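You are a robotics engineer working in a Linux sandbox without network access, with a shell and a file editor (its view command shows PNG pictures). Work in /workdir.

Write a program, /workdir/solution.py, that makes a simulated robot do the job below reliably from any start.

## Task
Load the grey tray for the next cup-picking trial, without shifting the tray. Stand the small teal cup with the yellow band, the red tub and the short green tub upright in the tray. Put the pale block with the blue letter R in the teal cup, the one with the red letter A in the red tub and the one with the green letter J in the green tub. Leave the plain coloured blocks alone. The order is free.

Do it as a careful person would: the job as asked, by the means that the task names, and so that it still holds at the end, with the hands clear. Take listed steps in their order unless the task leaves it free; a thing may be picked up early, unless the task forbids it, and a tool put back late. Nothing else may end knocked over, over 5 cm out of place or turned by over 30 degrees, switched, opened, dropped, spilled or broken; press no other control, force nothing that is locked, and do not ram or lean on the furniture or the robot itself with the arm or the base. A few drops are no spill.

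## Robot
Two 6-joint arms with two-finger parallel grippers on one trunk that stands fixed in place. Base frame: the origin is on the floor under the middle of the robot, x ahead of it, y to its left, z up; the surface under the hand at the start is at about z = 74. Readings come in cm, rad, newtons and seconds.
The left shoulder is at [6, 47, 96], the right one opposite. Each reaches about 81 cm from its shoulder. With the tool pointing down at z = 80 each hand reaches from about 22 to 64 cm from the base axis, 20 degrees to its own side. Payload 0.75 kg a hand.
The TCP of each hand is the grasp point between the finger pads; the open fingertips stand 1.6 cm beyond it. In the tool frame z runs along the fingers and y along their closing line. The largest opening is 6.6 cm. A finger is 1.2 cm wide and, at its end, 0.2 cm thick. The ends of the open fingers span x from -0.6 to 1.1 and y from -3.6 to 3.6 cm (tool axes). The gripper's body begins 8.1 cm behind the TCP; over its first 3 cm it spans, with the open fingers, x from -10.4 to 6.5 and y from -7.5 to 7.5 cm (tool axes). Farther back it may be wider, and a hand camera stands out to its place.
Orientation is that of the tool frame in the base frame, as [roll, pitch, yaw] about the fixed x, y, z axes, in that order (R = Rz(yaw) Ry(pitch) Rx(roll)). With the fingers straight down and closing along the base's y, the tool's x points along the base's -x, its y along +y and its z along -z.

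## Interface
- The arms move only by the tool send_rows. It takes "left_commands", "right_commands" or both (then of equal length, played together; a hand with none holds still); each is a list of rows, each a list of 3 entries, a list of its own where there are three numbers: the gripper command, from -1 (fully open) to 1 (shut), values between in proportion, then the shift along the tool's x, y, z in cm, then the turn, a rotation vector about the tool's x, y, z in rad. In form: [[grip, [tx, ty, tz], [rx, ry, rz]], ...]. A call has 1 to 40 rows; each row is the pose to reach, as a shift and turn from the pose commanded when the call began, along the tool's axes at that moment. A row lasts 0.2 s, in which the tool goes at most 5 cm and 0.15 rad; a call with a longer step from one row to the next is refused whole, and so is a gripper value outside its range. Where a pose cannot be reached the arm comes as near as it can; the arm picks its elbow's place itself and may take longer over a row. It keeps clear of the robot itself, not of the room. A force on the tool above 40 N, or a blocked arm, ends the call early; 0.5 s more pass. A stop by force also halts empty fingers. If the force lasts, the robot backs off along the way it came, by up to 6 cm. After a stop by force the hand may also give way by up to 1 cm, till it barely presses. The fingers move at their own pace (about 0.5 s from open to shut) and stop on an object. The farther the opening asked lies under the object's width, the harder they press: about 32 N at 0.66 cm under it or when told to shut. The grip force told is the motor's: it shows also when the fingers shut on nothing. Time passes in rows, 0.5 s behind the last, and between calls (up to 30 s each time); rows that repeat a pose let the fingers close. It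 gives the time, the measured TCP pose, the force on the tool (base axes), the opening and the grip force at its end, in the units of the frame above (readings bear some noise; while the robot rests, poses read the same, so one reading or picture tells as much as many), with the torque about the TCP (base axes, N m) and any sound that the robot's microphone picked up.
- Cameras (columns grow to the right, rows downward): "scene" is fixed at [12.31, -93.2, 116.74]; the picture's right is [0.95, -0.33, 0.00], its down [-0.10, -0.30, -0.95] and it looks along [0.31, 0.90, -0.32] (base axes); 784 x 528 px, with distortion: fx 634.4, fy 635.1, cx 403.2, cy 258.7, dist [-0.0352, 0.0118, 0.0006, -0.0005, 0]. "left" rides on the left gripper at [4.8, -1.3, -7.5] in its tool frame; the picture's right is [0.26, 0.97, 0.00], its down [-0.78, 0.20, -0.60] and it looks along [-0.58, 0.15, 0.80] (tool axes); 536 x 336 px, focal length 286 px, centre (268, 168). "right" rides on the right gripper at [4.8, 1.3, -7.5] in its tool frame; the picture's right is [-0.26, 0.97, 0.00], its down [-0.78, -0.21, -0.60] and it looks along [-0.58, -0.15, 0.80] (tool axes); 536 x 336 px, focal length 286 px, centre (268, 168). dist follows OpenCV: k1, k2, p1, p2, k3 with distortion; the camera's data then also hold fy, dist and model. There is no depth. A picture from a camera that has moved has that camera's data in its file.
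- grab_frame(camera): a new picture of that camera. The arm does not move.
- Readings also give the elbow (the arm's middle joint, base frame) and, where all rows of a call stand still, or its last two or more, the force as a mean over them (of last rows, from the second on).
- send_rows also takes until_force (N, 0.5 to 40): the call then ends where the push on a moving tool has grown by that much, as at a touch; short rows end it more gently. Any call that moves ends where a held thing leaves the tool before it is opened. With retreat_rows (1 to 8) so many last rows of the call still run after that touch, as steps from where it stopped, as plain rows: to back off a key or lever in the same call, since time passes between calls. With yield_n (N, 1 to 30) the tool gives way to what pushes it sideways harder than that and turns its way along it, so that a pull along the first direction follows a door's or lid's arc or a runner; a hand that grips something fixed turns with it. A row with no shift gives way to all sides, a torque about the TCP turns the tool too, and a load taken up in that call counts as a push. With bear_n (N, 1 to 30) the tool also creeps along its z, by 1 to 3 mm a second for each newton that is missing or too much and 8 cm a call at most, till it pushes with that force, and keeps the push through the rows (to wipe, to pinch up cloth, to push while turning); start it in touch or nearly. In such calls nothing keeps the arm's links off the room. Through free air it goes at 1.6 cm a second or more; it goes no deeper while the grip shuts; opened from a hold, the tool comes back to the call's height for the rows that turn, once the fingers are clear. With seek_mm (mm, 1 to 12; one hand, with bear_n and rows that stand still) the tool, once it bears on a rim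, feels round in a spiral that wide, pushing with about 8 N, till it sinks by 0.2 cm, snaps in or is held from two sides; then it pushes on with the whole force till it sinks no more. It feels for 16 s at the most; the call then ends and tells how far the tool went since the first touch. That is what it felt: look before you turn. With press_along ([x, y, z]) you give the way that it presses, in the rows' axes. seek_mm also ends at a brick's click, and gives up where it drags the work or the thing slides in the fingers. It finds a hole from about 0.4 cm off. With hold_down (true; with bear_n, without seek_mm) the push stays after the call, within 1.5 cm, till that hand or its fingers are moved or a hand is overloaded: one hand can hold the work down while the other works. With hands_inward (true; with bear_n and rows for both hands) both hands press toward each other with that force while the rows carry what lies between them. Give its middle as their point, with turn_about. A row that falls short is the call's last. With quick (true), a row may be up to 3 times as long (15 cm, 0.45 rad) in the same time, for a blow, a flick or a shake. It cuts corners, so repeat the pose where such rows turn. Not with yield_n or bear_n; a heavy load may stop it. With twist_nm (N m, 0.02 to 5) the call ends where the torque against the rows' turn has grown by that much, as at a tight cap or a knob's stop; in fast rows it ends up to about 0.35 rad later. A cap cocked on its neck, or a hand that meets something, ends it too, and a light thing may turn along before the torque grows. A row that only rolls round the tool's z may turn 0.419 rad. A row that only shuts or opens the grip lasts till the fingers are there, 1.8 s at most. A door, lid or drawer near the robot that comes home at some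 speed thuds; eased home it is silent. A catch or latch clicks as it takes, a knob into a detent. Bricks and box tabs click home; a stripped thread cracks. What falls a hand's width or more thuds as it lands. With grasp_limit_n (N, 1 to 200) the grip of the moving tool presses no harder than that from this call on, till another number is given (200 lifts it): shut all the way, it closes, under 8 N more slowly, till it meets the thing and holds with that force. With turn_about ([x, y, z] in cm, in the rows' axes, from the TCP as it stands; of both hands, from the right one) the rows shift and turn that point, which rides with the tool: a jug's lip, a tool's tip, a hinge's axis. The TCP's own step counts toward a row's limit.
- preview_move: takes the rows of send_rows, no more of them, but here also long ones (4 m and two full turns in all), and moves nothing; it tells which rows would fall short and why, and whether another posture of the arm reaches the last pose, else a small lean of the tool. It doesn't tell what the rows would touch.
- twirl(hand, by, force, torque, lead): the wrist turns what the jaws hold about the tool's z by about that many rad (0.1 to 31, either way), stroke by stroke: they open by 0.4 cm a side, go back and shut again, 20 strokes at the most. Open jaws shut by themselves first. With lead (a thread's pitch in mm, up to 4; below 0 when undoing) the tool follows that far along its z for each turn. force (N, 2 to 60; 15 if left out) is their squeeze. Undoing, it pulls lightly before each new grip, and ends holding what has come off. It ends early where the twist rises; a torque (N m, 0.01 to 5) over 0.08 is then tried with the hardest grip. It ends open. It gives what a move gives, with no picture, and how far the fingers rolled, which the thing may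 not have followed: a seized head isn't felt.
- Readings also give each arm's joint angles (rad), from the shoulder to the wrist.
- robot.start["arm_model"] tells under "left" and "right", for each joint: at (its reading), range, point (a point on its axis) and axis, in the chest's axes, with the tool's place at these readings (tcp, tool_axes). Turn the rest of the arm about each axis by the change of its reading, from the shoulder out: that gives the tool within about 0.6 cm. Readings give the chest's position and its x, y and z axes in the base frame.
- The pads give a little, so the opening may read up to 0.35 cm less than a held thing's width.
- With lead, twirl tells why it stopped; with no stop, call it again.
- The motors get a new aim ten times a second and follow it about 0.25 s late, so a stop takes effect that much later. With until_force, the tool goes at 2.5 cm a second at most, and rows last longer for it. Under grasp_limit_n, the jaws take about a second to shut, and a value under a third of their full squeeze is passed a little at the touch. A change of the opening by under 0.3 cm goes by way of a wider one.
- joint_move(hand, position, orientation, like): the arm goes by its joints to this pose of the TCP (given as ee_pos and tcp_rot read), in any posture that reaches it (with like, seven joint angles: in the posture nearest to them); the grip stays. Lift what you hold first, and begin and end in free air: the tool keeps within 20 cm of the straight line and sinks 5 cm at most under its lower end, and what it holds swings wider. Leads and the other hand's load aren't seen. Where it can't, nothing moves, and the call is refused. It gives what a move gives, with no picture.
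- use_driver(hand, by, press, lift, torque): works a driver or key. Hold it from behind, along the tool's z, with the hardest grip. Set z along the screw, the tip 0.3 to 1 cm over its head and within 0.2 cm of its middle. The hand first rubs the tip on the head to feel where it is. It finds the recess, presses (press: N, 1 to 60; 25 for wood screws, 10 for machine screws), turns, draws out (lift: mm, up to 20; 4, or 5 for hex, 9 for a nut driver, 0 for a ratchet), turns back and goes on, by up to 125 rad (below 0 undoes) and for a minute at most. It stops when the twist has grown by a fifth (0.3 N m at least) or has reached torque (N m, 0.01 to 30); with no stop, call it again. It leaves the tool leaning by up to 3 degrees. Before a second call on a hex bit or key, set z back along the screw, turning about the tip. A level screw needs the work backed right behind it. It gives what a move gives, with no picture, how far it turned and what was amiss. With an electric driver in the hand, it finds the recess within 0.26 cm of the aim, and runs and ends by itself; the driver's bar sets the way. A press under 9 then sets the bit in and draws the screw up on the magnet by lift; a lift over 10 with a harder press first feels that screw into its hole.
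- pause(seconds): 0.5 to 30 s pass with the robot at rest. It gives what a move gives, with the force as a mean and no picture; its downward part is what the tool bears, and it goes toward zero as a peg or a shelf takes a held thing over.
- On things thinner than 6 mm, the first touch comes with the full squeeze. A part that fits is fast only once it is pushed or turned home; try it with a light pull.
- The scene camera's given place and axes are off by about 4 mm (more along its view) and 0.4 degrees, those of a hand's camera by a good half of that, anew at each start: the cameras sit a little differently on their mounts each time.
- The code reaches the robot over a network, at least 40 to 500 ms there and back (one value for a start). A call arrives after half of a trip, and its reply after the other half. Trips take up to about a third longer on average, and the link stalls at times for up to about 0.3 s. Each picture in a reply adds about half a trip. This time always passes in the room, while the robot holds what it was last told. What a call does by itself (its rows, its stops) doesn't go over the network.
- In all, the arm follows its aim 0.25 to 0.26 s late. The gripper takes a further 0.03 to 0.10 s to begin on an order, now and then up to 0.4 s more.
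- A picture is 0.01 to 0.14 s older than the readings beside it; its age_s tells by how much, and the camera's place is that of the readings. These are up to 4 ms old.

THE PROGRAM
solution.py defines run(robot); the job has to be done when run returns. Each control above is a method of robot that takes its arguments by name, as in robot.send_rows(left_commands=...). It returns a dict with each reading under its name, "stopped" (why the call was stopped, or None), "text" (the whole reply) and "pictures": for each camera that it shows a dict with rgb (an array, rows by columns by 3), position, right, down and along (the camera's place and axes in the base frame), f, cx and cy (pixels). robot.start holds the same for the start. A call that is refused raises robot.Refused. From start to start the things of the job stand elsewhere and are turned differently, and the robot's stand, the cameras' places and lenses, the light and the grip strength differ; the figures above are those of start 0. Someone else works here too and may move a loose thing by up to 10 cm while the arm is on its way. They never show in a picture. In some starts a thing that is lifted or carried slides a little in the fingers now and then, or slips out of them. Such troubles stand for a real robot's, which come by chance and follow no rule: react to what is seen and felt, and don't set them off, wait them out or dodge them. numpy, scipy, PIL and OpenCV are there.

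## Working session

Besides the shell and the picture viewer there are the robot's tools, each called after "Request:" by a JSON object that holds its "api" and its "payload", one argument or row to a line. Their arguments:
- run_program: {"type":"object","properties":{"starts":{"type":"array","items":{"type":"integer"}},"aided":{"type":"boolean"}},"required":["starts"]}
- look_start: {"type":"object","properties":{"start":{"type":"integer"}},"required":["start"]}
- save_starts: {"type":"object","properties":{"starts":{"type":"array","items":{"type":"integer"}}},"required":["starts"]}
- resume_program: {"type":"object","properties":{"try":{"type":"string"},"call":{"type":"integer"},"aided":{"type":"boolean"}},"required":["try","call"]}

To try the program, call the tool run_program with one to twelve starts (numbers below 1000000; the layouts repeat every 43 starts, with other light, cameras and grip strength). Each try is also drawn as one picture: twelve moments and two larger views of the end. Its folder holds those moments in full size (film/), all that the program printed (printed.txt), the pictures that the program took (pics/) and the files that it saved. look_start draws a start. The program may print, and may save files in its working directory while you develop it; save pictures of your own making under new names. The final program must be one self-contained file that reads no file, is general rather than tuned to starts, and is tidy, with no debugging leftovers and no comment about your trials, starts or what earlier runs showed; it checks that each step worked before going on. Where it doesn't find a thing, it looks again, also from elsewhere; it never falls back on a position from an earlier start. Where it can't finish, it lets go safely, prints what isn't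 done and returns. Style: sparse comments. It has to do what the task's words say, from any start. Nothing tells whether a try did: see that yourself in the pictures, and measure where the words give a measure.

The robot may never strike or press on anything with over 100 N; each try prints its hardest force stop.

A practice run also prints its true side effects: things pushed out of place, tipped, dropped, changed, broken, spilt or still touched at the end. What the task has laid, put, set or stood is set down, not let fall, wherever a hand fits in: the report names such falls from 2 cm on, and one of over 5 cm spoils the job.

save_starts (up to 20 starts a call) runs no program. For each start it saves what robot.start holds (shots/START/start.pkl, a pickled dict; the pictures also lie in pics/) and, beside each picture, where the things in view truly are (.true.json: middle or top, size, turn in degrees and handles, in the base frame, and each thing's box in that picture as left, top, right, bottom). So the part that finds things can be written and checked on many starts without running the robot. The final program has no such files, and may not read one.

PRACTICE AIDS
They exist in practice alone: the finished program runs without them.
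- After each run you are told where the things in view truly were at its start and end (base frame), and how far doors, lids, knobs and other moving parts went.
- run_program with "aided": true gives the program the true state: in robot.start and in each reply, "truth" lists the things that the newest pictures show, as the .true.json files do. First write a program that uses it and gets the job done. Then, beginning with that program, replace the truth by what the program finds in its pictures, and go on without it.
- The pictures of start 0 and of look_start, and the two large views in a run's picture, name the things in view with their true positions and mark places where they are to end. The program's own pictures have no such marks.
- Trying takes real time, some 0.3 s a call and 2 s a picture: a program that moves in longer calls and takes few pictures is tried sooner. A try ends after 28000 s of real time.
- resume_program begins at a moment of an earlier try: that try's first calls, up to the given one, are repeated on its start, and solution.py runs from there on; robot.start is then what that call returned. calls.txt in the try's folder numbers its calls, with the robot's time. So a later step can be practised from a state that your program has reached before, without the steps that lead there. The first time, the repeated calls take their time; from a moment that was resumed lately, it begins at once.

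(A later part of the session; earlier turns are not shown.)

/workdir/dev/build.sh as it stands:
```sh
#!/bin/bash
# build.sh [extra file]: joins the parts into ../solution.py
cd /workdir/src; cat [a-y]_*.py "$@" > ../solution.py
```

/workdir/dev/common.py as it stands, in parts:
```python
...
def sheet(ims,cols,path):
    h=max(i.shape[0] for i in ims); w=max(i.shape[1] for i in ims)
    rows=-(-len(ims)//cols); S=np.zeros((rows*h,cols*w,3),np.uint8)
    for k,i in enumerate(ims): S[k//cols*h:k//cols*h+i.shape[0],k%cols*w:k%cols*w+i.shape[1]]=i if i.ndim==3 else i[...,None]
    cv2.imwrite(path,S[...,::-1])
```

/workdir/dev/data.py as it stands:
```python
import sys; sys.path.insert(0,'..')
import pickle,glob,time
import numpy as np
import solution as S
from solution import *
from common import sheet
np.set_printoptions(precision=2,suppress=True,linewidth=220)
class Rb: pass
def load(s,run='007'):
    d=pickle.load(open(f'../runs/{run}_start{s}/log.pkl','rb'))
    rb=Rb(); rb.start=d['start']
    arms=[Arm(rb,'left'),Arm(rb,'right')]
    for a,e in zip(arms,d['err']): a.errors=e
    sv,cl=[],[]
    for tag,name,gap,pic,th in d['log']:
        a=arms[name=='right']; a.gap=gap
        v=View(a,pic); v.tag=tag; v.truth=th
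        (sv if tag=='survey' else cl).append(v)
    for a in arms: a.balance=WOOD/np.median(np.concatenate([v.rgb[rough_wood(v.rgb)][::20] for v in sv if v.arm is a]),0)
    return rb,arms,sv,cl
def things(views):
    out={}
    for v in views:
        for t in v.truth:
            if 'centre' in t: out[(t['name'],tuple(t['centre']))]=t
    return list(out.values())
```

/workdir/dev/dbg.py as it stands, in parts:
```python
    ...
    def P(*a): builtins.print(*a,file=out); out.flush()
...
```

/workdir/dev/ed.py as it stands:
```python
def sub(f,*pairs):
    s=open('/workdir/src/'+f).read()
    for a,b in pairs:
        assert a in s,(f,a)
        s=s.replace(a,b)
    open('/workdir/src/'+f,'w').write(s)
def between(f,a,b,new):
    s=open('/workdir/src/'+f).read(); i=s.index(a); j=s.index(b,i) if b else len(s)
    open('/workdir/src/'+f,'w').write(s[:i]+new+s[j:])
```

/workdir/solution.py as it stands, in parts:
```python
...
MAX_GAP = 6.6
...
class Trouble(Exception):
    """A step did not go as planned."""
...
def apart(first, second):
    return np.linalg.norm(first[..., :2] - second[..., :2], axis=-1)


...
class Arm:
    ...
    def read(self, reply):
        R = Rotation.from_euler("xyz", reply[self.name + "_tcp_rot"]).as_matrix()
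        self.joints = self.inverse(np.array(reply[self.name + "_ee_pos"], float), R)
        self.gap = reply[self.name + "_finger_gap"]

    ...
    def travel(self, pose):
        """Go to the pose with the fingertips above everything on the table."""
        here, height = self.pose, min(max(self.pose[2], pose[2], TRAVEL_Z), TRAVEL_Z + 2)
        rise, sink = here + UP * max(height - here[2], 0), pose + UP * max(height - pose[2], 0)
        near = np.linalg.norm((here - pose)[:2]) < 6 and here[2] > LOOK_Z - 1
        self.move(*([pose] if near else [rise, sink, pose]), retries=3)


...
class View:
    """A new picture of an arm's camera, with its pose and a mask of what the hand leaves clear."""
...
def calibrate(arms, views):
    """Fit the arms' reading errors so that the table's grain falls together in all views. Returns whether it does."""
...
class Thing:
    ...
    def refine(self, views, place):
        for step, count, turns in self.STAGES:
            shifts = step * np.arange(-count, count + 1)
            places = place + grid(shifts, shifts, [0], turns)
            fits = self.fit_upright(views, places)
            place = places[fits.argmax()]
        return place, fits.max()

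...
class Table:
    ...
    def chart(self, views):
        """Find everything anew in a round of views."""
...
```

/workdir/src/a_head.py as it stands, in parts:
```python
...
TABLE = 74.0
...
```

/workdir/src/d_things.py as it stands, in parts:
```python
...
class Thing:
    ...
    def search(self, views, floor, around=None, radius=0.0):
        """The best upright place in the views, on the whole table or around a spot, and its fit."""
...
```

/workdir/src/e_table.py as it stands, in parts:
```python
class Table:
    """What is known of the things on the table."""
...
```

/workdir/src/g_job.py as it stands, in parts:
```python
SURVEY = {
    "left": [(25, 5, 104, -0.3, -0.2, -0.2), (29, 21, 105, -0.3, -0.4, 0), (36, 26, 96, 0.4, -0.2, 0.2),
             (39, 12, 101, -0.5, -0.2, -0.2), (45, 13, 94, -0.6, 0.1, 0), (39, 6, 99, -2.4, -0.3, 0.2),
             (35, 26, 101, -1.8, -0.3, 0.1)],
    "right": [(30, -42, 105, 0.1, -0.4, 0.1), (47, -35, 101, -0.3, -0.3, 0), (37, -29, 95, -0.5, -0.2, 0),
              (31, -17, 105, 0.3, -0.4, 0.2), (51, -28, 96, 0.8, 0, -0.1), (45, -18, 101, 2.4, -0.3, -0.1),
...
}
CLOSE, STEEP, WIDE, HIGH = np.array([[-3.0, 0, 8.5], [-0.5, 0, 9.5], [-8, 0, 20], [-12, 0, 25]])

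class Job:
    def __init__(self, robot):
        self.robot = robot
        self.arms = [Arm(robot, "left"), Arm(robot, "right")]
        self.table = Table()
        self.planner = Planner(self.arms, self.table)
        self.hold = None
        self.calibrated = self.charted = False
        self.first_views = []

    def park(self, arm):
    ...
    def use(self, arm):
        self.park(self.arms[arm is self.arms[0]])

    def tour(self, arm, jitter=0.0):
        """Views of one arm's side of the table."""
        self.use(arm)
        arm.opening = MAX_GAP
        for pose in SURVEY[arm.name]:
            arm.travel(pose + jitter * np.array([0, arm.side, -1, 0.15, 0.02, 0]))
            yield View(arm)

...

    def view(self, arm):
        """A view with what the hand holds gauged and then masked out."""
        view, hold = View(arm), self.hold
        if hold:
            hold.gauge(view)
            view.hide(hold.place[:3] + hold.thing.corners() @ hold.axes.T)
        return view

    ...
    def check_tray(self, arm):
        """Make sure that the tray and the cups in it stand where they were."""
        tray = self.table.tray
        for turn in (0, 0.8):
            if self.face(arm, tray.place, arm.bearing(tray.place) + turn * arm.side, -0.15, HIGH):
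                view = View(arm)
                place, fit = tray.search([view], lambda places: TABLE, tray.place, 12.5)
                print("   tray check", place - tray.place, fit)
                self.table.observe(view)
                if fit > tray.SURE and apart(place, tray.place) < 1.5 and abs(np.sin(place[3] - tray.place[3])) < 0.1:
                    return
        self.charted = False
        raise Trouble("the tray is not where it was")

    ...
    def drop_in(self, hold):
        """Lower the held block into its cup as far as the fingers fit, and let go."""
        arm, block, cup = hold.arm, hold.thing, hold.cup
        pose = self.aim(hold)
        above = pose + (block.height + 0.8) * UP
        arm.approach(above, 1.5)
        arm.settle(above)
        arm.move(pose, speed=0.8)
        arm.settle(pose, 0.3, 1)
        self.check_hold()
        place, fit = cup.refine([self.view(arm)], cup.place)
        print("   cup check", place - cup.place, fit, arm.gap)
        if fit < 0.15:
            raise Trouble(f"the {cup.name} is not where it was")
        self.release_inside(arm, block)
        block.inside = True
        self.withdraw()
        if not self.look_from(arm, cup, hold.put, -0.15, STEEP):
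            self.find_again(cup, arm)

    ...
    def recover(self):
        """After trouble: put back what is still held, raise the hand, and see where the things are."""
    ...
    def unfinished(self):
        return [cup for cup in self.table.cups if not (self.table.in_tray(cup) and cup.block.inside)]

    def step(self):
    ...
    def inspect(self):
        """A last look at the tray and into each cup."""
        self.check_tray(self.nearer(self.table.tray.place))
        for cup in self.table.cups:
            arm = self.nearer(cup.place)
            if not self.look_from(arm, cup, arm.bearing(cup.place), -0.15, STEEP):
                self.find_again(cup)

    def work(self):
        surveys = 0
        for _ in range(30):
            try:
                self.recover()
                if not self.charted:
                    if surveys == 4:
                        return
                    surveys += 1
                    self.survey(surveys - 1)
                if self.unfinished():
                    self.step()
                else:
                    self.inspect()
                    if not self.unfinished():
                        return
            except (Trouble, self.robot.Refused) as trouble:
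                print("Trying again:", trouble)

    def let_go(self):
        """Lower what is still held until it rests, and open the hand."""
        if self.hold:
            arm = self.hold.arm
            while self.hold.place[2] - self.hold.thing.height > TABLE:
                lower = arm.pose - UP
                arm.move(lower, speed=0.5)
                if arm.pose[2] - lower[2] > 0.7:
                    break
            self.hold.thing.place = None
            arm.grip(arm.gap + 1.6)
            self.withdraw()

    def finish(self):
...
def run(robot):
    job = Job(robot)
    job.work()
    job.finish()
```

Request:
{"api": "run_program", "payload": {
  "starts": [62,99,101,102,103,105,129,130,131,132,133,147],
  "aided": true
}}

```text
start 62: the program ran to its end; ended at 266 s after 166 calls; force stops 0; side effects: none; picture: runs/022_start62/film.png
truly, at the start (base frame, cm): green bean tub middle [25.1, -43.6, 76.8], turned 27.0 degrees; grey tray top [52.0, -16.0, 74.3], turned -90.0 degrees; letter block middle [26.6, 0.1, 75.7], turned -14.0 degrees; small cup middle [47.2, -48.8, 78.0], turned -58.0 degrees; letter block middle [29.1, -15.3, 75.7], turned -81.0 degrees; red tomato tub middle [43.3, 5.6, 78.0], turned -57.0 degrees; letter block middle [33.0, 8.8, 75.7], turned -28.0 degrees; grey tray middle [52.0, -16.0, 75.7], turned -90.0 degrees; foam windscreen middle [72.0, -31.7, 77.7], turned -26.0 degrees; yellow wooden block middle [63.0, 9.0, 76.0], turned -76.0 degrees; blue wooden block middle [58.0, 20.0, 76.0], turned -93.0 degrees
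truly, at the end (base frame, cm): green bean tub middle [57.3, -24.4, 77.2], turned 62.0 degrees; grey tray top [52.0, -16.0, 74.3], turned -90.0 degrees; letter block middle [57.3, -24.3, 76.6], turned -53.0 degrees; small cup middle [46.5, -24.7, 78.4], turned -22.0 degrees; red tomato tub middle [46.1, -7.8, 78.4], turned -61.0 degrees; letter block middle [45.9, -7.8, 76.6], turned -34.0 degrees
truly, parts that move: microphone mute button slides from 0 (shut) to 2 (open) mm: -0 at the start, -0 to -0 on the way, -0 at the end; yellow pole clamp slides from -547 (shut) to 514 (open) mm: -0 at the start, -0 to -0 on the way, -0 at the end
Done: the three cups stand in the tray, each with its block.

start 99: the program ran to its end; ended at 318 s after 164 calls; force stops 0; side effects: none; picture: runs/022_start99/film.png
truly, at the start (base frame, cm): green bean tub middle [34.5, -18.3, 76.8], turned -91.0 degrees; grey tray top [55.6, -8.3, 74.3], turned 84.0 degrees; letter block middle [26.4, 3.3, 75.7], turned -39.0 degrees; small cup middle [42.5, -43.9, 78.0], turned -50.0 degrees; letter block middle [28.2, -27.5, 75.7], turned -140.0 degrees; red tomato tub middle [50.1, 17.1, 78.0], turned -85.0 degrees; letter block middle [36.4, 11.5, 75.7], turned 20.0 degrees; grey tray middle [55.6, -8.3, 75.7], turned 84.0 degrees; blue wooden block middle [63.0, 25.0, 76.0], turned -93.0 degrees; yellow wooden block middle [68.0, 14.0, 76.0], turned -76.0 degrees; green wooden block middle [57.0, 35.0, 76.0], turned -59.0 degrees
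truly, at the end (base frame, cm): green bean tub middle [50.2, -7.6, 77.2], turned -88.0 degrees; grey tray top [55.6, -8.3, 74.3], turned 84.0 degrees; letter block middle [50.3, -7.8, 76.6], turned -52.0 degrees; small cup middle [49.1, -16.0, 78.4], turned -13.0 degrees; red tomato tub middle [51.0, 1.0, 78.4], turned -63.0 degrees; letter block middle [50.9, 0.9, 76.6], turned 76.0 degrees; yellow corn tub middle [58.0, 47.0, 76.8], turned -60.0 degrees; green wooden block middle [57.0, 35.0, 76.0], turned -59.0 degrees
truly, parts that move: microphone mute button slides from 0 (shut) to 2 (open) mm: -0 at the start, -0 to -0 on the way, -0 at the end
Done: the three cups stand in the tray, each with its block.

start 101: the program ran to its end; ended at 300 s after 150 calls; force stops 0; side effects: none; picture: runs/022_start101/film.png
truly, at the start (base frame, cm): green bean tub middle [52.4, -31.4, 76.8], turned -79.0 degrees; grey tray top [57.0, -11.0, 74.3], turned -90.0 degrees; letter block middle [28.9, -0.9, 75.7], turned 1.0 degrees; small cup middle [45.3, -42.3, 78.0], turned -137.0 degrees; letter block middle [33.7, -24.1, 75.7], turned 133.0 degrees; red tomato tub middle [53.8, 24.3, 78.0], turned 11.0 degrees; letter block middle [28.7, 4.0, 75.7], turned 89.0 degrees; grey tray middle [57.0, -11.0, 75.7], turned -90.0 degrees; yellow wooden block middle [68.0, 14.0, 76.0], turned -76.0 degrees; blue wooden block middle [63.0, 25.0, 76.0], turned -93.0 degrees
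truly, at the end (base frame, cm): green bean tub middle [51.4, -10.8, 77.2], turned -27.0 degrees; grey tray top [57.0, -11.0, 74.3], turned -90.0 degrees; letter block middle [51.3, -11.1, 76.6], turned -15.0 degrees; small cup middle [51.5, -19.7, 78.4], turned -117.0 degrees; red tomato tub middle [51.5, -2.5, 78.4], turned -63.0 degrees; letter block middle [51.8, -2.7, 76.6], turned 89.0 degrees; green wooden block middle [57.0, 35.0, 76.0], turned -59.0 degrees
Done: the three cups stand in the tray, each with its block.

start 102: the program ran to its end; ended at 277 s after 156 calls; force stops 0; side effects: none; picture: runs/022_start102/film.png
truly, at the start (base frame, cm): green bean tub middle [21.1, -40.8, 76.8], turned -75.0 degrees; grey tray top [49.9, -12.2, 74.3], turned 180.0 degrees; letter block middle [22.2, -17.6, 75.7], turned 137.0 degrees; small cup middle [49.4, -30.2, 78.0], turned 63.0 degrees; letter block middle [24.1, -29.6, 75.7], turned 102.0 degrees; red tomato tub middle [38.7, 11.4, 78.0], turned 2.0 degrees; letter block middle [20.8, -2.7, 75.7], turned -174.0 degrees; yellow corn tub middle [48.0, 42.0, 76.8], turned -60.0 degrees; sponge middle [47.0, 63.0, 75.6]; green wooden block middle [47.0, 30.0, 76.0], turned -59.0 degrees; red wooden block middle [60.0, 30.0, 76.0], turned -90.0 degrees; foam windscreen middle [67.0, -31.7, 77.7], turned -26.0 degrees; blue wooden block middle [53.0, 20.0, 76.0], turned -93.0 degrees; microphone middle [72.5, -34.4, 76.8], turned -26.0 degrees
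truly, at the end (base frame, cm): green bean tub middle [49.6, -17.6, 77.2], turned -113.0 degrees; grey tray top [49.9, -12.2, 74.3], turned 180.0 degrees; letter block middle [49.9, -17.9, 76.6], turned 143.0 degrees; small cup middle [41.2, -17.8, 78.4], turned 82.0 degrees; letter block middle [41.4, -17.9, 76.6], turned -52.0 degrees; red tomato tub middle [41.1, -6.9, 78.4], turned -68.0 degrees; letter block middle [40.8, -6.5, 76.6], turned 74.0 degrees; yellow corn tub middle [48.0, 42.0, 76.8], turned -60.0 degrees; green wooden block middle [47.0, 30.0, 76.0], turned -59.0 degrees; sponge middle [47.0, 63.0, 75.6]
truly, parts that move: microphone mute button slides from 0 (shut) to 2 (open) mm: -0 at the start, -0 to -0 on the way, -0 at the end
Done: the three cups stand in the tray, each with its block.

start 103: the program ran to its end; ended at 307 s after 163 calls; force stops 0; side effects: none; picture: runs/022_start103/film.png
truly, at the start (base frame, cm): green bean tub middle [42.1, -35.8, 76.8], turned 8.0 degrees; grey tray top [51.4, -15.8, 74.3], turned -169.0 degrees; letter block middle [39.8, 3.9, 75.7], turned -167.0 degrees; small cup middle [48.5, -48.0, 78.0], turned -144.0 degrees; letter block middle [26.1, -20.4, 75.7], turned -10.0 degrees; red tomato tub middle [47.4, 25.2, 78.0], turned 66.0 degrees; letter block middle [30.1, 13.8, 75.7], turned 139.0 degrees; grey tray middle [51.4, -15.8, 75.7], turned -169.0 degrees; yellow wooden block middle [68.0, 14.0, 76.0], turned -76.0 degrees; blue wooden block middle [63.0, 25.0, 76.0], turned -93.0 degrees; green wooden block middle [57.0, 35.0, 76.0], turned -59.0 degrees
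truly, at the end (base frame, cm): green bean tub middle [44.3, -22.8, 77.2], turned 8.0 degrees; grey tray top [51.4, -15.8, 74.3], turned -169.0 degrees; letter block middle [44.4, -23.0, 76.6], turned -124.0 degrees; small cup middle [52.7, -21.2, 78.4], turned -104.0 degrees; letter block middle [52.6, -21.3, 76.6], turned -143.0 degrees; red tomato tub middle [41.7, -12.1, 78.4], turned -37.0 degrees; letter block middle [41.6, -12.0, 76.6], turned 60.0 degrees; yellow corn tub middle [58.0, 47.0, 76.8], turned -60.0 degrees; green wooden block middle [57.0, 35.0, 76.0], turned -59.0 degrees
truly, parts that move: microphone mute button slides from 0 (shut) to 2 (open) mm: -0 at the start, -0 to -0 on the way, -0 at the end
Done: the three cups stand in the tray, each with its block.

start 105: the program ran to its end; ended at 290 s after 159 calls; force stops 0; side effects: none; picture: runs/022_start105/film.png
truly, at the start (base frame, cm): green bean tub middle [25.1, -43.6, 76.8], turned 27.0 degrees; grey tray top [52.0, -16.0, 74.3], turned -90.0 degrees; letter block middle [26.6, 0.1, 75.7], turned -13.0 degrees; small cup middle [47.2, -48.8, 78.0], turned -58.0 degrees; letter block middle [29.1, -15.3, 75.7], turned -81.0 degrees; red tomato tub middle [43.3, 5.6, 78.0], turned -57.0 degrees; letter block middle [33.0, 8.8, 75.7], turned -28.0 degrees; grey tray middle [52.0, -16.0, 75.7], turned -90.0 degrees; yellow wooden block middle [63.0, 9.0, 76.0], turned -76.0 degrees
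truly, at the end (base frame, cm): green bean tub middle [57.4, -24.3, 77.2], turned 62.0 degrees; grey tray top [52.0, -16.0, 74.3], turned -90.0 degrees; letter block middle [57.5, -24.3, 76.6], turned -53.0 degrees; small cup middle [46.9, -24.6, 78.4], turned -22.0 degrees; red tomato tub middle [46.4, -7.3, 78.4], turned -58.0 degrees; letter block middle [46.5, -7.5, 76.6], turned -54.0 degrees; yellow corn tub middle [53.0, 42.0, 76.8], turned -60.0 degrees; green wooden block middle [52.0, 30.0, 76.0], turned -59.0 degrees; sponge middle [52.0, 63.0, 75.6]
truly, parts that move: microphone mute button slides from 0 (shut) to 2 (open) mm: -0 at the start, -0 to -0 on the way, -0 at the end; yellow pole clamp slides from -547 (shut) to 514 (open) mm: -0 at the start, -0 to -0 on the way, -0 at the end
Done: the three cups stand in the tray, each with its block.

start 129: the program ran to its end; ended at 309 s after 162 calls; force stops 0; side effects: none; picture: runs/022_start129/film.png
truly, at the start (base frame, cm): green bean tub middle [36.1, -44.3, 76.8], turned 100.0 degrees; grey tray top [47.0, -16.0, 74.3], turned -90.0 degrees; letter block middle [24.5, -20.1, 75.7], turned 170.0 degrees; small cup middle [49.0, -37.1, 78.0], turned 24.0 degrees; letter block middle [31.6, -17.1, 75.7], turned 102.0 degrees; red tomato tub middle [41.3, 6.4, 78.0], turned -179.0 degrees; letter block middle [25.9, 10.2, 75.7], turned 136.0 degrees; grey tray middle [47.0, -16.0, 75.7], turned -90.0 degrees; yellow wooden block middle [58.0, 9.0, 76.0], turned -76.0 degrees; blue wooden block middle [53.0, 20.0, 76.0], turned -93.0 degrees; green wooden block middle [47.0, 30.0, 76.0], turned -59.0 degrees
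truly, at the end (base frame, cm): green bean tub middle [41.2, -15.6, 77.2], turned 136.0 degrees; grey tray top [47.0, -16.0, 74.3], turned -90.0 degrees; letter block middle [40.8, -15.1, 76.6], turned 23.0 degrees; small cup middle [52.3, -24.7, 78.4], turned 45.0 degrees; letter block middle [52.6, -24.8, 76.6], turned 109.0 degrees; red tomato tub middle [52.6, -7.6, 78.4], turned -177.0 degrees; letter block middle [52.7, -7.6, 76.6], turned 129.0 degrees; green wooden block middle [47.0, 30.0, 76.0], turned -59.0 degrees; grey tray middle [47.0, -16.0, 75.7], turned -90.0 degrees
truly, parts that move: microphone mute button slides from 0 (shut) to 2 (open) mm: -0 at the start, -0 to -0 on the way, -0 at the end
Trying again: the block R is not where it was
Done: the three cups stand in the tray, each with its block.

start 130: the program ran to its end; ended at 277 s after 157 calls; force stops 0; side effects: none; picture: runs/022_start130/film.png
truly, at the start (base frame, cm): green bean tub middle [33.6, -32.2, 76.8], turned 131.0 degrees; grey tray top [47.0, -11.0, 74.3], turned -90.0 degrees; letter block middle [21.9, 2.0, 75.7], turned 163.0 degrees; small cup middle [47.4, -34.3, 78.0], turned -11.0 degrees; letter block middle [28.5, -14.9, 75.7], turned 83.0 degrees; red tomato tub middle [39.5, 19.8, 78.0], turned -133.0 degrees; letter block middle [23.8, 19.9, 75.7], turned -93.0 degrees; grey tray middle [47.0, -11.0, 75.7], turned -90.0 degrees; yellow wooden block middle [58.0, 14.0, 76.0], turned -76.0 degrees; foam windscreen middle [67.0, -26.7, 77.7], turned -26.0 degrees; blue wooden block middle [53.0, 25.0, 76.0], turned -93.0 degrees
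truly, at the end (base frame, cm): green bean tub middle [41.7, -19.6, 77.2], turned 132.0 degrees; grey tray top [47.0, -11.0, 74.3], turned -90.0 degrees; letter block middle [41.7, -19.5, 76.6], turned -144.0 degrees; small cup middle [52.8, -19.4, 78.4], turned 9.0 degrees; red tomato tub middle [41.5, -2.7, 78.4], turned -116.0 degrees; letter block middle [41.6, -2.5, 76.6], turned 73.0 degrees; yellow corn tub middle [48.0, 47.0, 76.8], turned -60.0 degrees; green wooden block middle [47.0, 35.0, 76.0], turned -59.0 degrees; sponge middle [47.0, 68.0, 75.6]; blue wooden block middle [53.0, 25.0, 76.0], turned -93.0 degrees; red wooden block middle [60.0, 35.0, 76.0], turned -90.0 degrees
truly, parts that move: microphone mute button slides from 0 (shut) to 2 (open) mm: -0 at the start, -0 to -0 on the way, -0 at the end
Done: the three cups stand in the tray, each with its block.

start 131: the program ran to its end; ended at 279 s after 167 calls; force stops 0; side effects: none; picture: runs/022_start131/film.png
truly, at the start (base frame, cm): green bean tub middle [25.5, -44.6, 76.8], turned -68.0 degrees; grey tray top [52.0, -16.0, 74.3], turned -90.0 degrees; letter block middle [26.5, -12.2, 75.7], turned -146.0 degrees; small cup middle [39.1, -44.0, 78.0], turned -60.0 degrees; letter block middle [35.7, -10.3, 75.7], turned -110.0 degrees; red tomato tub middle [54.2, 6.6, 78.0], turned -141.0 degrees; letter block middle [40.1, 7.9, 75.7], turned -149.0 degrees; grey tray middle [52.0, -16.0, 75.7], turned -90.0 degrees; yellow wooden block middle [63.0, 9.0, 76.0], turned -76.0 degrees; blue wooden block middle [58.0, 20.0, 76.0], turned -93.0 degrees
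truly, at the end (base frame, cm): green bean tub middle [46.7, -24.6, 77.2], turned -32.0 degrees; grey tray top [52.0, -16.0, 74.3], turned -90.0 degrees; letter block middle [46.9, -24.7, 76.6], turned 146.0 degrees; small cup middle [46.6, -15.6, 78.4], turned -24.0 degrees; letter block middle [46.7, -15.7, 76.6], turned -53.0 degrees; red tomato tub middle [46.2, -7.3, 78.4], turned 165.0 degrees; yellow corn tub middle [53.0, 42.0, 76.8], turned -60.0 degrees; green wooden block middle [52.0, 30.0, 76.0], turned -59.0 degrees; sponge middle [52.0, 63.0, 75.6]
truly, parts that move: microphone mute button slides from 0 (shut) to 2 (open) mm: -0 at the start, -0 to -0 on the way, -0 at the end
Trying again: the block A is not where it was
Done: the three cups stand in the tray, each with its block.

start 132: the program ran to its end; ended at 360 s after 171 calls; force stops 0; side effects: none; picture: runs/022_start132/film.png
truly, at the start (base frame, cm): green bean tub middle [45.5, -35.7, 76.8], turned -74.0 degrees; grey tray top [57.0, -11.0, 74.3], turned -90.0 degrees; letter block middle [27.9, -15.1, 75.7], turned -140.0 degrees; small cup middle [62.6, -33.5, 78.0], turned 63.0 degrees; letter block middle [26.6, -25.4, 75.7], turned 1.0 degrees; red tomato tub middle [48.6, 20.9, 78.0], turned 77.0 degrees; letter block middle [32.1, -1.9, 75.7], turned -164.0 degrees; grey tray middle [57.0, -11.0, 75.7], turned -90.0 degrees; blue wooden block middle [63.0, 25.0, 76.0], turned -93.0 degrees; yellow wooden block middle [68.0, 14.0, 76.0], turned -76.0 degrees
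truly, at the end (base frame, cm): green bean tub middle [51.7, -11.2, 77.2], turned -16.0 degrees; grey tray top [57.0, -11.0, 74.3], turned -90.0 degrees; letter block middle [51.9, -11.1, 76.6], turned -106.0 degrees; small cup middle [51.7, -19.6, 78.4], turned 82.0 degrees; red tomato tub middle [50.9, -2.5, 78.4], turned 12.0 degrees; letter block middle [50.8, -2.8, 76.6], turned 169.0 degrees; green wooden block middle [57.0, 35.0, 76.0], turned -59.0 degrees
truly, parts that move: microphone mute button slides from 0 (shut) to 2 (open) mm: -0 at the start, -0 to -0 on the way, -0 at the end
Done: the three cups stand in the tray, each with its block.

start 133: the program ran to its end; ended at 281 s after 155 calls; force stops 0; side effects: none; picture: runs/022_start133/film.png
truly, at the start (base frame, cm): green bean tub middle [33.8, -27.3, 76.8], turned -153.0 degrees; grey tray top [55.4, -5.2, 74.3], turned 180.0 degrees; letter block middle [29.1, -17.2, 75.7], turned -63.0 degrees; small cup middle [35.9, -43.8, 78.0], turned 160.0 degrees; letter block middle [22.8, -12.2, 75.7], turned 162.0 degrees; red tomato tub middle [45.1, 19.4, 78.0], turned -108.0 degrees; letter block middle [28.0, 15.1, 75.7], turned -95.0 degrees; yellow wooden block middle [58.0, 14.0, 76.0], turned -76.0 degrees; grey tray middle [55.4, -5.2, 75.7], turned 180.0 degrees; blue wooden block middle [53.0, 25.0, 76.0], turned -93.0 degrees; green wooden block middle [47.0, 35.0, 76.0], turned -59.0 degrees; foam windscreen middle [67.0, -26.7, 77.7], turned -26.0 degrees
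truly, at the end (base frame, cm): green bean tub middle [55.4, -10.7, 77.2], turned -171.0 degrees; grey tray top [55.5, -5.2, 74.3], turned 180.0 degrees; letter block middle [55.1, -10.6, 76.6], turned -73.0 degrees; small cup middle [47.0, -10.8, 78.4], turned -163.0 degrees; red tomato tub middle [47.4, 0.1, 78.4], turned -133.0 degrees; letter block middle [47.4, 0.2, 76.6], turned -59.0 degrees; yellow corn tub middle [48.0, 47.0, 76.8], turned -60.0 degrees; green wooden block middle [47.0, 35.0, 76.0], turned -59.0 degrees; blue wooden block middle [53.0, 25.0, 76.0], turned -93.0 degrees; red wooden block middle [60.0, 35.0, 76.0], turned -90.0 degrees
truly, parts that move: microphone mute button slides from 0 (shut) to 2 (open) mm: -0 at the start, -0 to -0 on the way, -0 at the end
Trying again: the block J is not where it was
Done: the three cups stand in the tray, each with its block.

start 147: the program ran to its end; ended at 283 s after 161 calls; force stops 0; side effects: none; picture: runs/022_start147/film.png
truly, at the start (base frame, cm): green bean tub middle [22.2, -26.4, 76.8], turned -107.0 degrees; grey tray top [47.0, -11.0, 74.3], turned -90.0 degrees; letter block middle [21.7, -6.9, 75.7], turned 164.0 degrees; small cup middle [45.8, -46.9, 78.0], turned -88.0 degrees; letter block middle [27.7, -12.2, 75.7], turned 144.0 degrees; red tomato tub middle [40.9, 24.8, 78.0], turned -30.0 degrees; letter block middle [35.9, 11.2, 75.7], turned -157.0 degrees; grey tray middle [47.0, -11.0, 75.7], turned -90.0 degrees; yellow wooden block middle [58.0, 14.0, 76.0], turned -76.0 degrees; blue wooden block middle [53.0, 25.0, 76.0], turned -93.0 degrees; foam windscreen middle [67.0, -26.7, 77.7], turned -26.0 degrees; green wooden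 block middle [47.0, 35.0, 76.0], turned -59.0 degrees
truly, at the end (base frame, cm): green bean tub middle [41.2, -11.1, 77.2], turned -127.0 degrees; grey tray top [47.0, -11.0, 74.3], turned -90.0 degrees; letter block middle [41.2, -11.2, 76.6], turned 164.0 degrees; small cup middle [41.4, -19.5, 78.4], turned -51.0 degrees; letter block middle [41.3, -19.6, 76.6], turned 128.0 degrees; red tomato tub middle [41.2, -3.0, 78.4], turned -9.0 degrees; letter block middle [41.3, -2.9, 76.6], turned -105.0 degrees; yellow corn tub middle [48.0, 47.0, 76.8], turned -60.0 degrees; green wooden block middle [47.0, 35.0, 76.0], turned -59.0 degrees; blue wooden block middle [53.0, 25.0, 76.0], turned -93.0 degrees; red wooden block middle [60.0, 35.0, 76.0], turned -90.0 degrees
truly, parts that move: microphone mute button slides from 0 (shut) to 2 (open) mm: -0 at the start, -0 to -0 on the way, -0 at the end
Trying again: the block A is not where it was
Done: the three cups stand in the tray, each with its block.
```

```bash
cd /workdir/dev; cat > e34.py <<'E'
import pickle,glob,sys,numpy as np,cv2,re
from common import sheet
ims=[]; sh=[]
for f in sorted(glob.glob('../runs/016*/log.pkl')+glob.glob('../runs/022*/log.pkl')):
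    d=pickle.load(open(f,'rb'))
    tr=[(t['centre'][:2],t.get('yaw')) for l in d['log'] for t in l[4] or [] if t['name']=='grey tray' and 'centre' in t]
    c=np.array([t[0] for t in tr]); sh.append(np.abs(c-c[0]).max())
    if '022' in f:
        for l in d['log'][-3:]:
            im=np.ascontiguousarray(np.array(l[3]['rgb'])[:220,150:400]); cv2.putText(im,f.split('start')[1][:-8],(3,16),0,0.5,(255,0,255),1); ims.append(cv2.resize(im,(175,154),interpolation=cv2.INTER_AREA))
print('tray shift',np.round(sh,1))
sheet(ims,9,'../pics/v.png')
E
python e34.py; for k in "cup check" "tray check"; do grep -h "$k" ../runs/016*/trace.txt ../runs/022*/trace.txt | sed 's/.*\] //' | awk '{print $1}' | sort -n | awk '{a[NR]=$1} END{print NR, a[1],a[2],a[3],a[int(NR/2)]}'; done; grep -h "cup check" ../runs/016*/trace.txt ../runs/022*/trace.txt | sed 's/.*\[//; s/\].*//' | awk '{print sqrt($1*$1+$2*$2)}' | sort -n | tail -4;  grep -h "  saw " ../runs/016*/trace.txt ../runs/022*/trace.txt | grep -v "by the" | sed 's/ *saw //; s/\[.*\] \[/ /; s/\]//' | awk '{k=$1" "$2; n[k]++; if(!(k in m)||$3<m[k]) m[k]=$3} END{for(k in m) print k,n[k],m[k]}'
```

```text
tray shift [0.  0.  0.  0.  0.  0.  0.  0.  0.  0.  0.  0.  0.  0.  0.  0.  0.  0.
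 0.  0.  0.1 0.  0.  0. ]
72 0.22157358814043396 0.24530833398746682 0.24713690934688431 0.4313688088452844
96 0.5255667113746118 0.5359364704053158 0.5372698327978932 0.6324760355750633
0.256125
0.266833
0.290689
0.362215
red tub 144 0.59
green tub 144 0.58
teal cup 144 0.49
block R 52 0.58
block J 53 0.52
block A 52 0.56
```

View /workdir/pics/v.png

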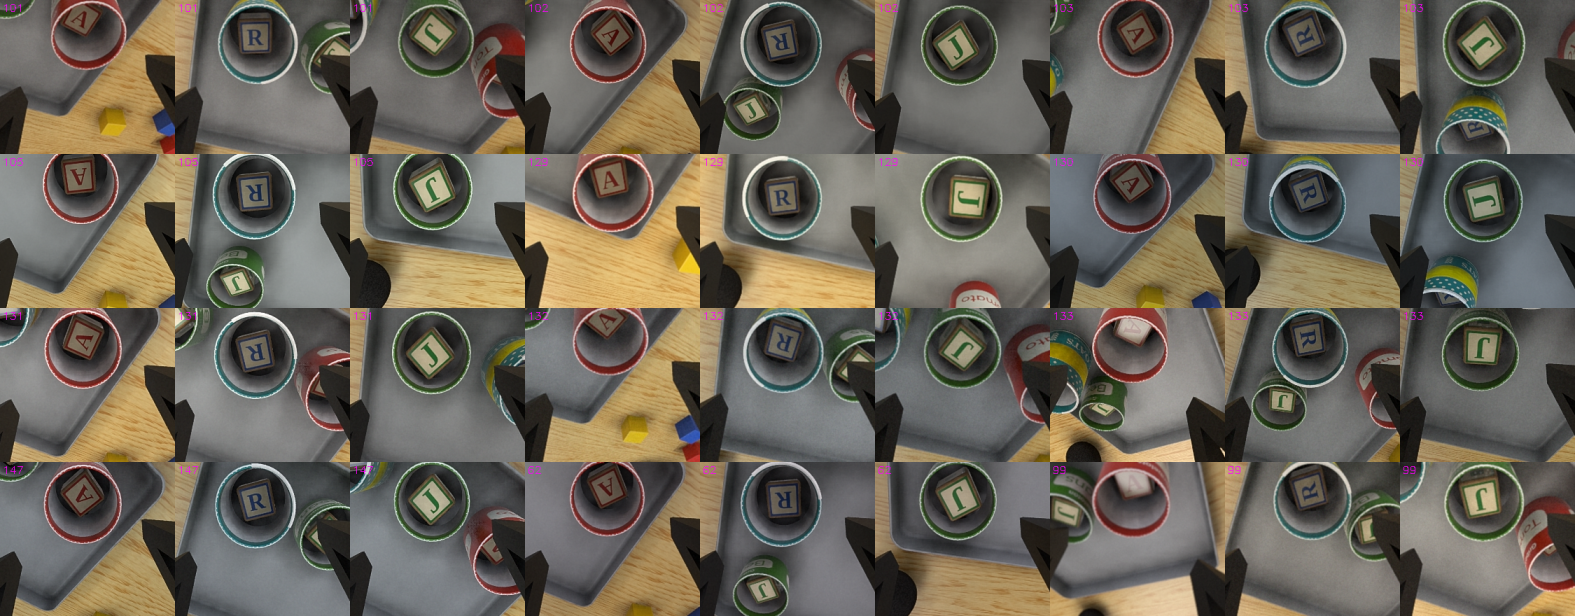

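```bash
cd /workdir/dev; cat > e35.py <<'E'
from data import *
import os
from multiprocessing import Pool
def one(d):
    run,s=d.split('_start')
    rb,arms,sv,cl=load(s,run); T=Table(); sv=sv[:14]
    place,fit=T.tray.search(sv,lambda p:TABLE); T.tray.place=place; out=[fit]
    for t in T.things(): out.append(t.search(sv,T.floor)[1])
    return out
S.print=lambda *a:None
ds=[d for d in sorted(os.listdir('../runs')) if d[:3] in('015','016','017','018','019','022')]
cv2.setNumThreads(1)
with Pool(2) as P: r=np.array(P.map(one,ds))
print(len(r)); print(np.sort(r,0)[:4]); print(np.median(r,0)); print([ds[k] for k in r.argmin(0)])
E
OMP_NUM_THREADS=1 OPENBLAS_NUM_THREADS=1 timeout 570 python e35.py
```

```text
48
[[0.8  0.68 0.56 0.42 0.4  0.29 0.28]
 [0.81 0.69 0.66 0.52 0.42 0.31 0.31]
 [0.81 0.71 0.66 0.59 0.45 0.32 0.35]
 [0.82 0.71 0.67 0.66 0.49 0.34 0.36]]
[0.86 0.79 0.78 0.74 0.67 0.46 0.51]
['022_start105', '016_start59', '018_start94', '019_start98', '017_start89', '022_start99', '022_start99']
```

```bash
cd /workdir/dev; cp -r ../src /tmp/src_dbg; cat > /tmp/p5.py <<'E'
import sys,re; sys.path.insert(0,'/workdir/dev')
from ed import *
for f in ('f_plan.py','g_job.py'):
    s=open('/workdir/src/'+f).read()
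    s=re.sub(r'\n *print\("(   |plan").*','',s)
    open('/workdir/src/'+f,'w').write(s)
between('g_job.py','    def tour(','    def view(','''    def tour(self, arm):
        """Views of one arm's side of the table, from slightly different poses in each round."""
        self.use(arm)
        arm.opening = MAX_GAP
        for pose in SURVEY[arm.name]:
            arm.travel(pose + (self.surveys - 1) * np.array([0, arm.side, -1, 0.15, 0.02, 0]))
            yield View(arm)

    def survey(self):
        self.surveys += 1
        views = [view for arm in self.arms for view in self.tour(arm)]
        self.calibrated = self.calibrated or calibrate(self.arms, views)
        if not self.calibrated and self.surveys == 1:
            raise Trouble("the views do not fit together")
        self.table.chart(views)
        self.charted = True

''')
sub('g_job.py',('''        self.first_views = []
''','''        self.surveys = 0
'''),
('''                if fit > tray.SURE and apart(place, tray.place) < 1.5 and abs(np.sin(place[3] - tray.place[3])) < 0.1:
                    return
''','''                if fit > 0.7 * tray.SURE and apart(place, tray.place) < 1.5 and abs(np.sin(place[3] - tray.place[3])) < 0.1:
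                    return
'''),
('''        place, fit = cup.refine([self.view(arm)], cup.place)
        if fit < 0.15:
''','''        _, fit = cup.refine([self.view(arm)], cup.place)
        if fit < 0.15:
'''),
('''    job.work()
    job.finish()
''','''    try:
        job.work()
    finally:
        job.finish()
'''))
between('g_job.py','    def work(','    def let_go(','''    def work(self):
        for _ in range(MAX_STEPS):
            try:
                self.recover()
                if not self.charted:
                    if self.surveys == MAX_SURVEYS:
                        return
                    self.survey()
                if self.unfinished():
                    self.step()
                else:
                    self.inspect()
                    if not self.unfinished():
                        return
            except (Trouble, self.robot.Refused) as trouble:
                print("Trying again:", trouble)

''')
sub('g_job.py',('''CLOSE, STEEP, WIDE, HIGH = ''','''MAX_STEPS, MAX_SURVEYS = 30, 5
# Where a thing lies in the tool's axes when it is looked at.
CLOSE, STEEP, WIDE, HIGH = '''))
E
python /tmp/p5.py; ./build.sh; sed -n '/^SURVEY/,$p' ../solution.py; awk 'length>125' ../solution.py | wc -l; python -m pyflakes ../solution.py
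```

```text
SURVEY = {
    "left": [(25, 5, 104, -0.3, -0.2, -0.2), (29, 21, 105, -0.3, -0.4, 0), (36, 26, 96, 0.4, -0.2, 0.2),
             (39, 12, 101, -0.5, -0.2, -0.2), (45, 13, 94, -0.6, 0.1, 0), (39, 6, 99, -2.4, -0.3, 0.2),
             (35, 26, 101, -1.8, -0.3, 0.1)],
    "right": [(30, -42, 105, 0.1, -0.4, 0.1), (47, -35, 101, -0.3, -0.3, 0), (37, -29, 95, -0.5, -0.2, 0),
              (31, -17, 105, 0.3, -0.4, 0.2), (51, -28, 96, 0.8, 0, -0.1), (45, -18, 101, 2.4, -0.3, -0.1),
              (25, -46, 103, 1.5, -0.3, 0)],
}
MAX_STEPS, MAX_SURVEYS = 30, 5
# Where a thing lies in the tool's axes when it is looked at.
CLOSE, STEEP, WIDE, HIGH = np.array([[-3.0, 0, 8.5], [-0.5, 0, 9.5], [-8, 0, 20], [-12, 0, 25]])


class Job:
    def __init__(self, robot):
        self.robot = robot
        self.arms = [Arm(robot, "left"), Arm(robot, "right")]
        self.table = Table()
        self.planner = Planner(self.arms, self.table)
        self.hold = None
        self.calibrated = self.charted = False
        self.surveys = 0

    def park(self, arm):
        home = np.array([28, 44 * arm.side, 104, 0, 0, 0], float)
        if np.linalg.norm((arm.pose - home)[:3]) > 3:
            arm.travel(home)

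    def use(self, arm):
        self.park(self.arms[arm is self.arms[0]])

    def tour(self, arm):
        """Views of one arm's side of the table, from slightly different poses in each round."""
        self.use(arm)
        arm.opening = MAX_GAP
        for pose in SURVEY[arm.name]:
            arm.travel(pose + (self.surveys - 1) * np.array([0, arm.side, -1, 0.15, 0.02, 0]))
            yield View(arm)

    def survey(self):
        self.surveys += 1
        views = [view for arm in self.arms for view in self.tour(arm)]
        self.calibrated = self.calibrated or calibrate(self.arms, views)
        if not self.calibrated and self.surveys == 1:
            raise Trouble("the views do not fit together")
        self.table.chart(views)
        self.charted = True

    def view(self, arm):
        """A view with what the hand holds gauged and then masked out."""
        view, hold = View(arm), self.hold
        if hold:
            hold.gauge(view)
            view.hide(hold.place[:3] + hold.thing.corners() @ hold.axes.T)
        return view

    def look(self, arm, wanted):
        return self.table.observe(self.view(arm), wanted, self.hold and self.hold.thing)

    def face(self, arm, place, heading, lean, offset):
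        pose = vantage(arm, place, heading, lean, offset)
        if pose is not None:
            self.use(arm)
            arm.opening = MAX_GAP
            arm.travel(pose)
        return pose is not None

    def look_from(self, arm, thing, heading, lean, offset):
        return self.face(arm, thing.place, heading, lean, offset) and self.look(arm, thing)

    def nearer(self, place):
        return min(self.arms, key=lambda arm: apart(place, arm.shoulder))

    def find_again(self, thing, arm=None):
        """Look for a thing from above its last place, from several sides."""
        first, second = arm or self.nearer(thing.place), self.nearer(thing.place)
        for arm, turn in ((first, 0), (second, 1.0), (second, -1.0)):
            if self.look_from(arm, thing, arm.bearing(thing.place) + turn, -0.15, WIDE):
                return True
        thing.place, self.charted = None, False
        return False

    def check_tray(self, arm):
        """Make sure that the tray and the cups in it stand where they were."""
        tray = self.table.tray
        for turn in (0, 0.8):
            if self.face(arm, tray.place, arm.bearing(tray.place) + turn * arm.side, -0.15, HIGH):
                view = View(arm)
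                place, fit = tray.search([view], lambda places: TABLE, tray.place, 12.5)
                self.table.observe(view)
                if fit > 0.7 * tray.SURE and apart(place, tray.place) < 1.5 and abs(np.sin(place[3] - tray.place[3])) < 0.1:
                    return
        self.charted = False
        raise Trouble("the tray is not where it was")

    def pick(self, hold):
        arm, thing, planned = hold.arm, hold.thing, hold.thing.place
        seen = self.look_from(arm, thing, hold.pick, hold.lean, CLOSE)
        for rise, speed in ((thing.bite + 1.5, 2.5), (0, 1.0)):
            if not seen:
                self.find_again(thing, arm)
            if not seen or apart(thing.place, planned) > 1.2:
                raise Trouble(f"the {thing.name} is not where it was")
            headings = hold.headings()
            pose = hold.poses(thing.place, headings[np.abs(wrap(headings - hold.pick)).argmin()])
            arm.opening = hold.grip.opening
            arm.approach(pose + rise * UP, speed)
            if rise:
                seen = self.look(arm, thing)
        arm.settle(pose, 0.2, limit=0.6)
        arm.grip(0, 2)
        if not thing.GAPS[0] < arm.gap < thing.GAPS[1]:
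            arm.grip(hold.grip.opening)
            raise arm.fail(pose, f"the fingers missed the {thing.name}")
        p, R = frame(arm.pose)
        hold.offset[::2] = ((thing.place[:3] - p) @ R)[::2]
        self.hold = hold

    def carry(self, goal, heading, hover):
        """Take the held thing to above the goal, as low as what stands on the way allows."""
        hold, posts = self.hold, self.table.posts(self.hold.thing)
        arm, thing, start = hold.arm, hold.thing, hold.place
        way = goal[:2] - start[:2]
        t = np.linspace(0, 1, int(np.linalg.norm(way)) + 4)
        headings = start[3] + t * (arm.unwound(hold.poses(goal, heading))[3] - start[3])
        routes = []
        for bow in (0, 4, -4, 8, -8):
            xy = start[:2] + t[:, None] * way + bow * np.sin(np.pi * t)[:, None] * [-way[1], way[0]] / (np.linalg.norm(way) + 1)
            xy[1:-1, 0] = np.maximum(xy[1:-1, 0], PLATFORM[0] + 5.5)
            over = cdist(xy, posts[:, :2]) - posts[:, 3] < thing.RADIUS + 1.5
            z = np.maximum((over * posts[:, 2]).max(1), TABLE + 3.5) + thing.height + 1.5
            if xy[-1, 0] < PLATFORM[0] + thing.RADIUS + 1 and hold.cup:
                z[-1] = PLATFORM[1] + thing.height + 1.5
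            hand = in_base(hold.poses(np.c_[xy, z], headings), hand_points(arm.gap))
            z += np.maximum(1.2 - clearance(hand, posts), 0) * 2.5
            z[-1] = max(z[-1], goal[2] + hover)
            z = (z - 0.8 * cdist(xy, xy)).max(1)
            poses = hold.poses(np.c_[xy, z], headings)
            routes.append((z.mean() + 0.15 * abs(bow) + np.minimum(arm.strain(poses), 30).mean(), poses))
        poses = min(routes, key=lambda route: route[0])[1]
        arm.move(poses[0], speed=1.5, retries=1)
        self.check_hold()
        arm.settle(poses[0], 0.6, 1, limit=2)
        arm.move(*poses[1:], speed=2.5, retries=2)
        self.check_hold()

    def check_hold(self):
        if self.hold.arm.gap < self.hold.thing.GAPS[0]:
            raise Trouble(f"the {self.hold.thing.name} slipped out")

    def withdraw(self):
        hold, self.hold = self.hold, None
        hold.arm.move(hold.arm.pose + (hold.thing.bite + 2.5) * UP, speed=1.2, retries=1)

    def set_down(self, goal, heading):
        """Stand the held thing on the goal."""
        hold, arm, thing = self.hold, self.hold.arm, self.hold.thing
        try:
            self.carry(goal, heading, 3.0)
            self.look(arm, None)
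            if not len(self.planner.spots(thing, goal[None, :2], 0.5)):
                raise Trouble(f"the spot for the {thing.name} is taken")
            pose = hold.poses(goal, heading)
            arm.move(pose + 1.5 * UP, speed=1.5)
            arm.settle(pose + 1.5 * UP, 0.4, 1, limit=0.9)
            arm.move(pose - 0.2 * UP, speed=0.5)
        except Trouble:
            self.table.shun(goal)
            raise
        thing.place = np.r_[goal[:3], heading - hold.grip.skew]
        arm.grip(arm.gap + 1.6)
        self.withdraw()
        if not self.look_from(arm, thing, heading, max(hold.lean - 0.15, 0), CLOSE):
            self.find_again(thing, arm)

    def aim(self, hold):
        """Bring the block next to its cup's mouth, where it does not hide the rim, and locate the cup from there."""
        arm, block, cup = hold.arm, hold.thing, hold.cup
        for _ in range(3):
            planned = cup.place
            cost, _, hold.put = hold.best(cup.mouth()[None], HEADINGS, self.table.posts(block, cup), 3.8)
            if not np.isfinite(cost) or arm.gap > 3.7:
                break
            self.carry(cup.mouth()[:3] - 4 * arm.side * rot(2, hold.put)[:, 1], hold.put, block.height + 1.5)
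            if not self.look(arm, cup):
                break
            if apart(cup.place, planned) < 1.5:
                return hold.poses(cup.mouth(), hold.put)
        raise Trouble(f"the {block.name} could not be brought over the {cup.name}")

    def drop_in(self, hold):
        """Lower the held block into its cup as far as the fingers fit, and let go."""
        arm, block, cup = hold.arm, hold.thing, hold.cup
        pose = self.aim(hold)
        above = pose + (block.height + 0.8) * UP
        arm.approach(above, 1.5)
        arm.settle(above)
        arm.move(pose, speed=0.8)
        arm.settle(pose, 0.3, 1)
        self.check_hold()
        _, fit = cup.refine([self.view(arm)], cup.place)
        if fit < 0.15:
            raise Trouble(f"the {cup.name} is not where it was")
        self.release_inside(arm, block)
        block.inside = True
        self.withdraw()
        if not self.look_from(arm, cup, hold.put, -0.15, STEEP):
            self.find_again(cup, arm)

    def release_inside(self, arm, block):
        """The fingers narrow again before they leave the cup, or they could lift it from within."""
        for attempt in range(3):
            arm.grip(arm.gap + 0.45)
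            if attempt:
                arm.move(arm.pose + 0.6 * UP, speed=0.5)
            arm.grip(2.4)
            if arm.gap < block.GAPS[0]:
                return
        arm.grip(0)
        raise Trouble(f"the {block.name} did not drop")

    def recover(self):
        """After trouble: put back what is still held, raise the hand, and see where the things are."""
        hold = self.hold
        if hold and hold.arm.gap >= hold.thing.GAPS[0]:
            self.set_down(*self.planner.way_back(hold))
        elif hold:
            hold.thing.place = np.r_[hold.place[:2], hold.thing.place[2:]]
        lost, self.hold = self.hold, None
        for arm in self.arms:
            if arm.pose[2] < LOOK_Z - 1:
                arm.move(arm.pose + (LOOK_Z - arm.pose[2]) * UP, speed=1.5, retries=1)
        for thing in (lost and lost.thing, hold and hold.cup):
            if thing and thing.place is not None:
                self.find_again(thing, hold.arm)

    def unfinished(self):
        return [cup for cup in self.table.cups if not (self.table.in_tray(cup) and cup.block.inside)]

    def step(self):
        plans = []
        for cup in self.unfinished():
            if cup.place is not None and (cup.block.inside or cup.block.place is not None):
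                plans.append(self.planner.next_move(cup))
                if plans[-1][0] < EASY:
                    break
        cost, hold = min(plans, key=lambda plan: plan[0], default=(np.inf, None))
        if not np.isfinite(cost):
            self.charted = False
            raise Trouble("nothing that is left to do is in sight and in reach")
        if self.table.tray.contains(hold.goal) and not hold.cup:
            self.check_tray(hold.arm)
        self.pick(hold)
        if hold.cup:
            self.drop_in(hold)
        else:
            hold.thing.relays += 1
            self.set_down(hold.goal, hold.put)

    def inspect(self):
        """A last look at the tray and into each cup."""
        self.check_tray(self.nearer(self.table.tray.place))
        for cup in self.table.cups:
            arm = self.nearer(cup.place)
            if not self.look_from(arm, cup, arm.bearing(cup.place), -0.15, STEEP):
                self.find_again(cup)

    def work(self):
        for _ in range(MAX_STEPS):
            try:
                self.recover()
                if not self.charted:
                    if self.surveys == MAX_SURVEYS:
                        return
                    self.survey()
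                if self.unfinished():
                    self.step()
                else:
                    self.inspect()
                    if not self.unfinished():
                        return
            except (Trouble, self.robot.Refused) as trouble:
                print("Trying again:", trouble)

    def let_go(self):
        """Lower what is still held until it rests, and open the hand."""
        if self.hold:
            arm = self.hold.arm
            while self.hold.place[2] - self.hold.thing.height > TABLE:
                lower = arm.pose - UP
                arm.move(lower, speed=0.5)
                if arm.pose[2] - lower[2] > 0.7:
                    break
            self.hold.thing.place = None
            arm.grip(arm.gap + 1.6)
            self.withdraw()

    def finish(self):
        for action in (self.recover, self.let_go, lambda: self.park(self.arms[0]), lambda: self.park(self.arms[1])):
            try:
                action()
            except (Trouble, self.robot.Refused) as trouble:
                print("While clearing the hands:", trouble)
        for cup in self.unfinished():
            if not self.table.in_tray(cup):
                print(f"Not done: the {cup.name} does not stand in the tray.")
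            if not cup.block.inside:
                print(f"Not done: the {cup.block.name} is not in the {cup.name}.")
        if not self.unfinished():
            print("Done: the three cups stand in the tray, each with its block.")


def run(robot):
    job = Job(robot)
    try:
        job.work()
    finally:
        job.finish()
2
python3.13: No module named pyflakes
```

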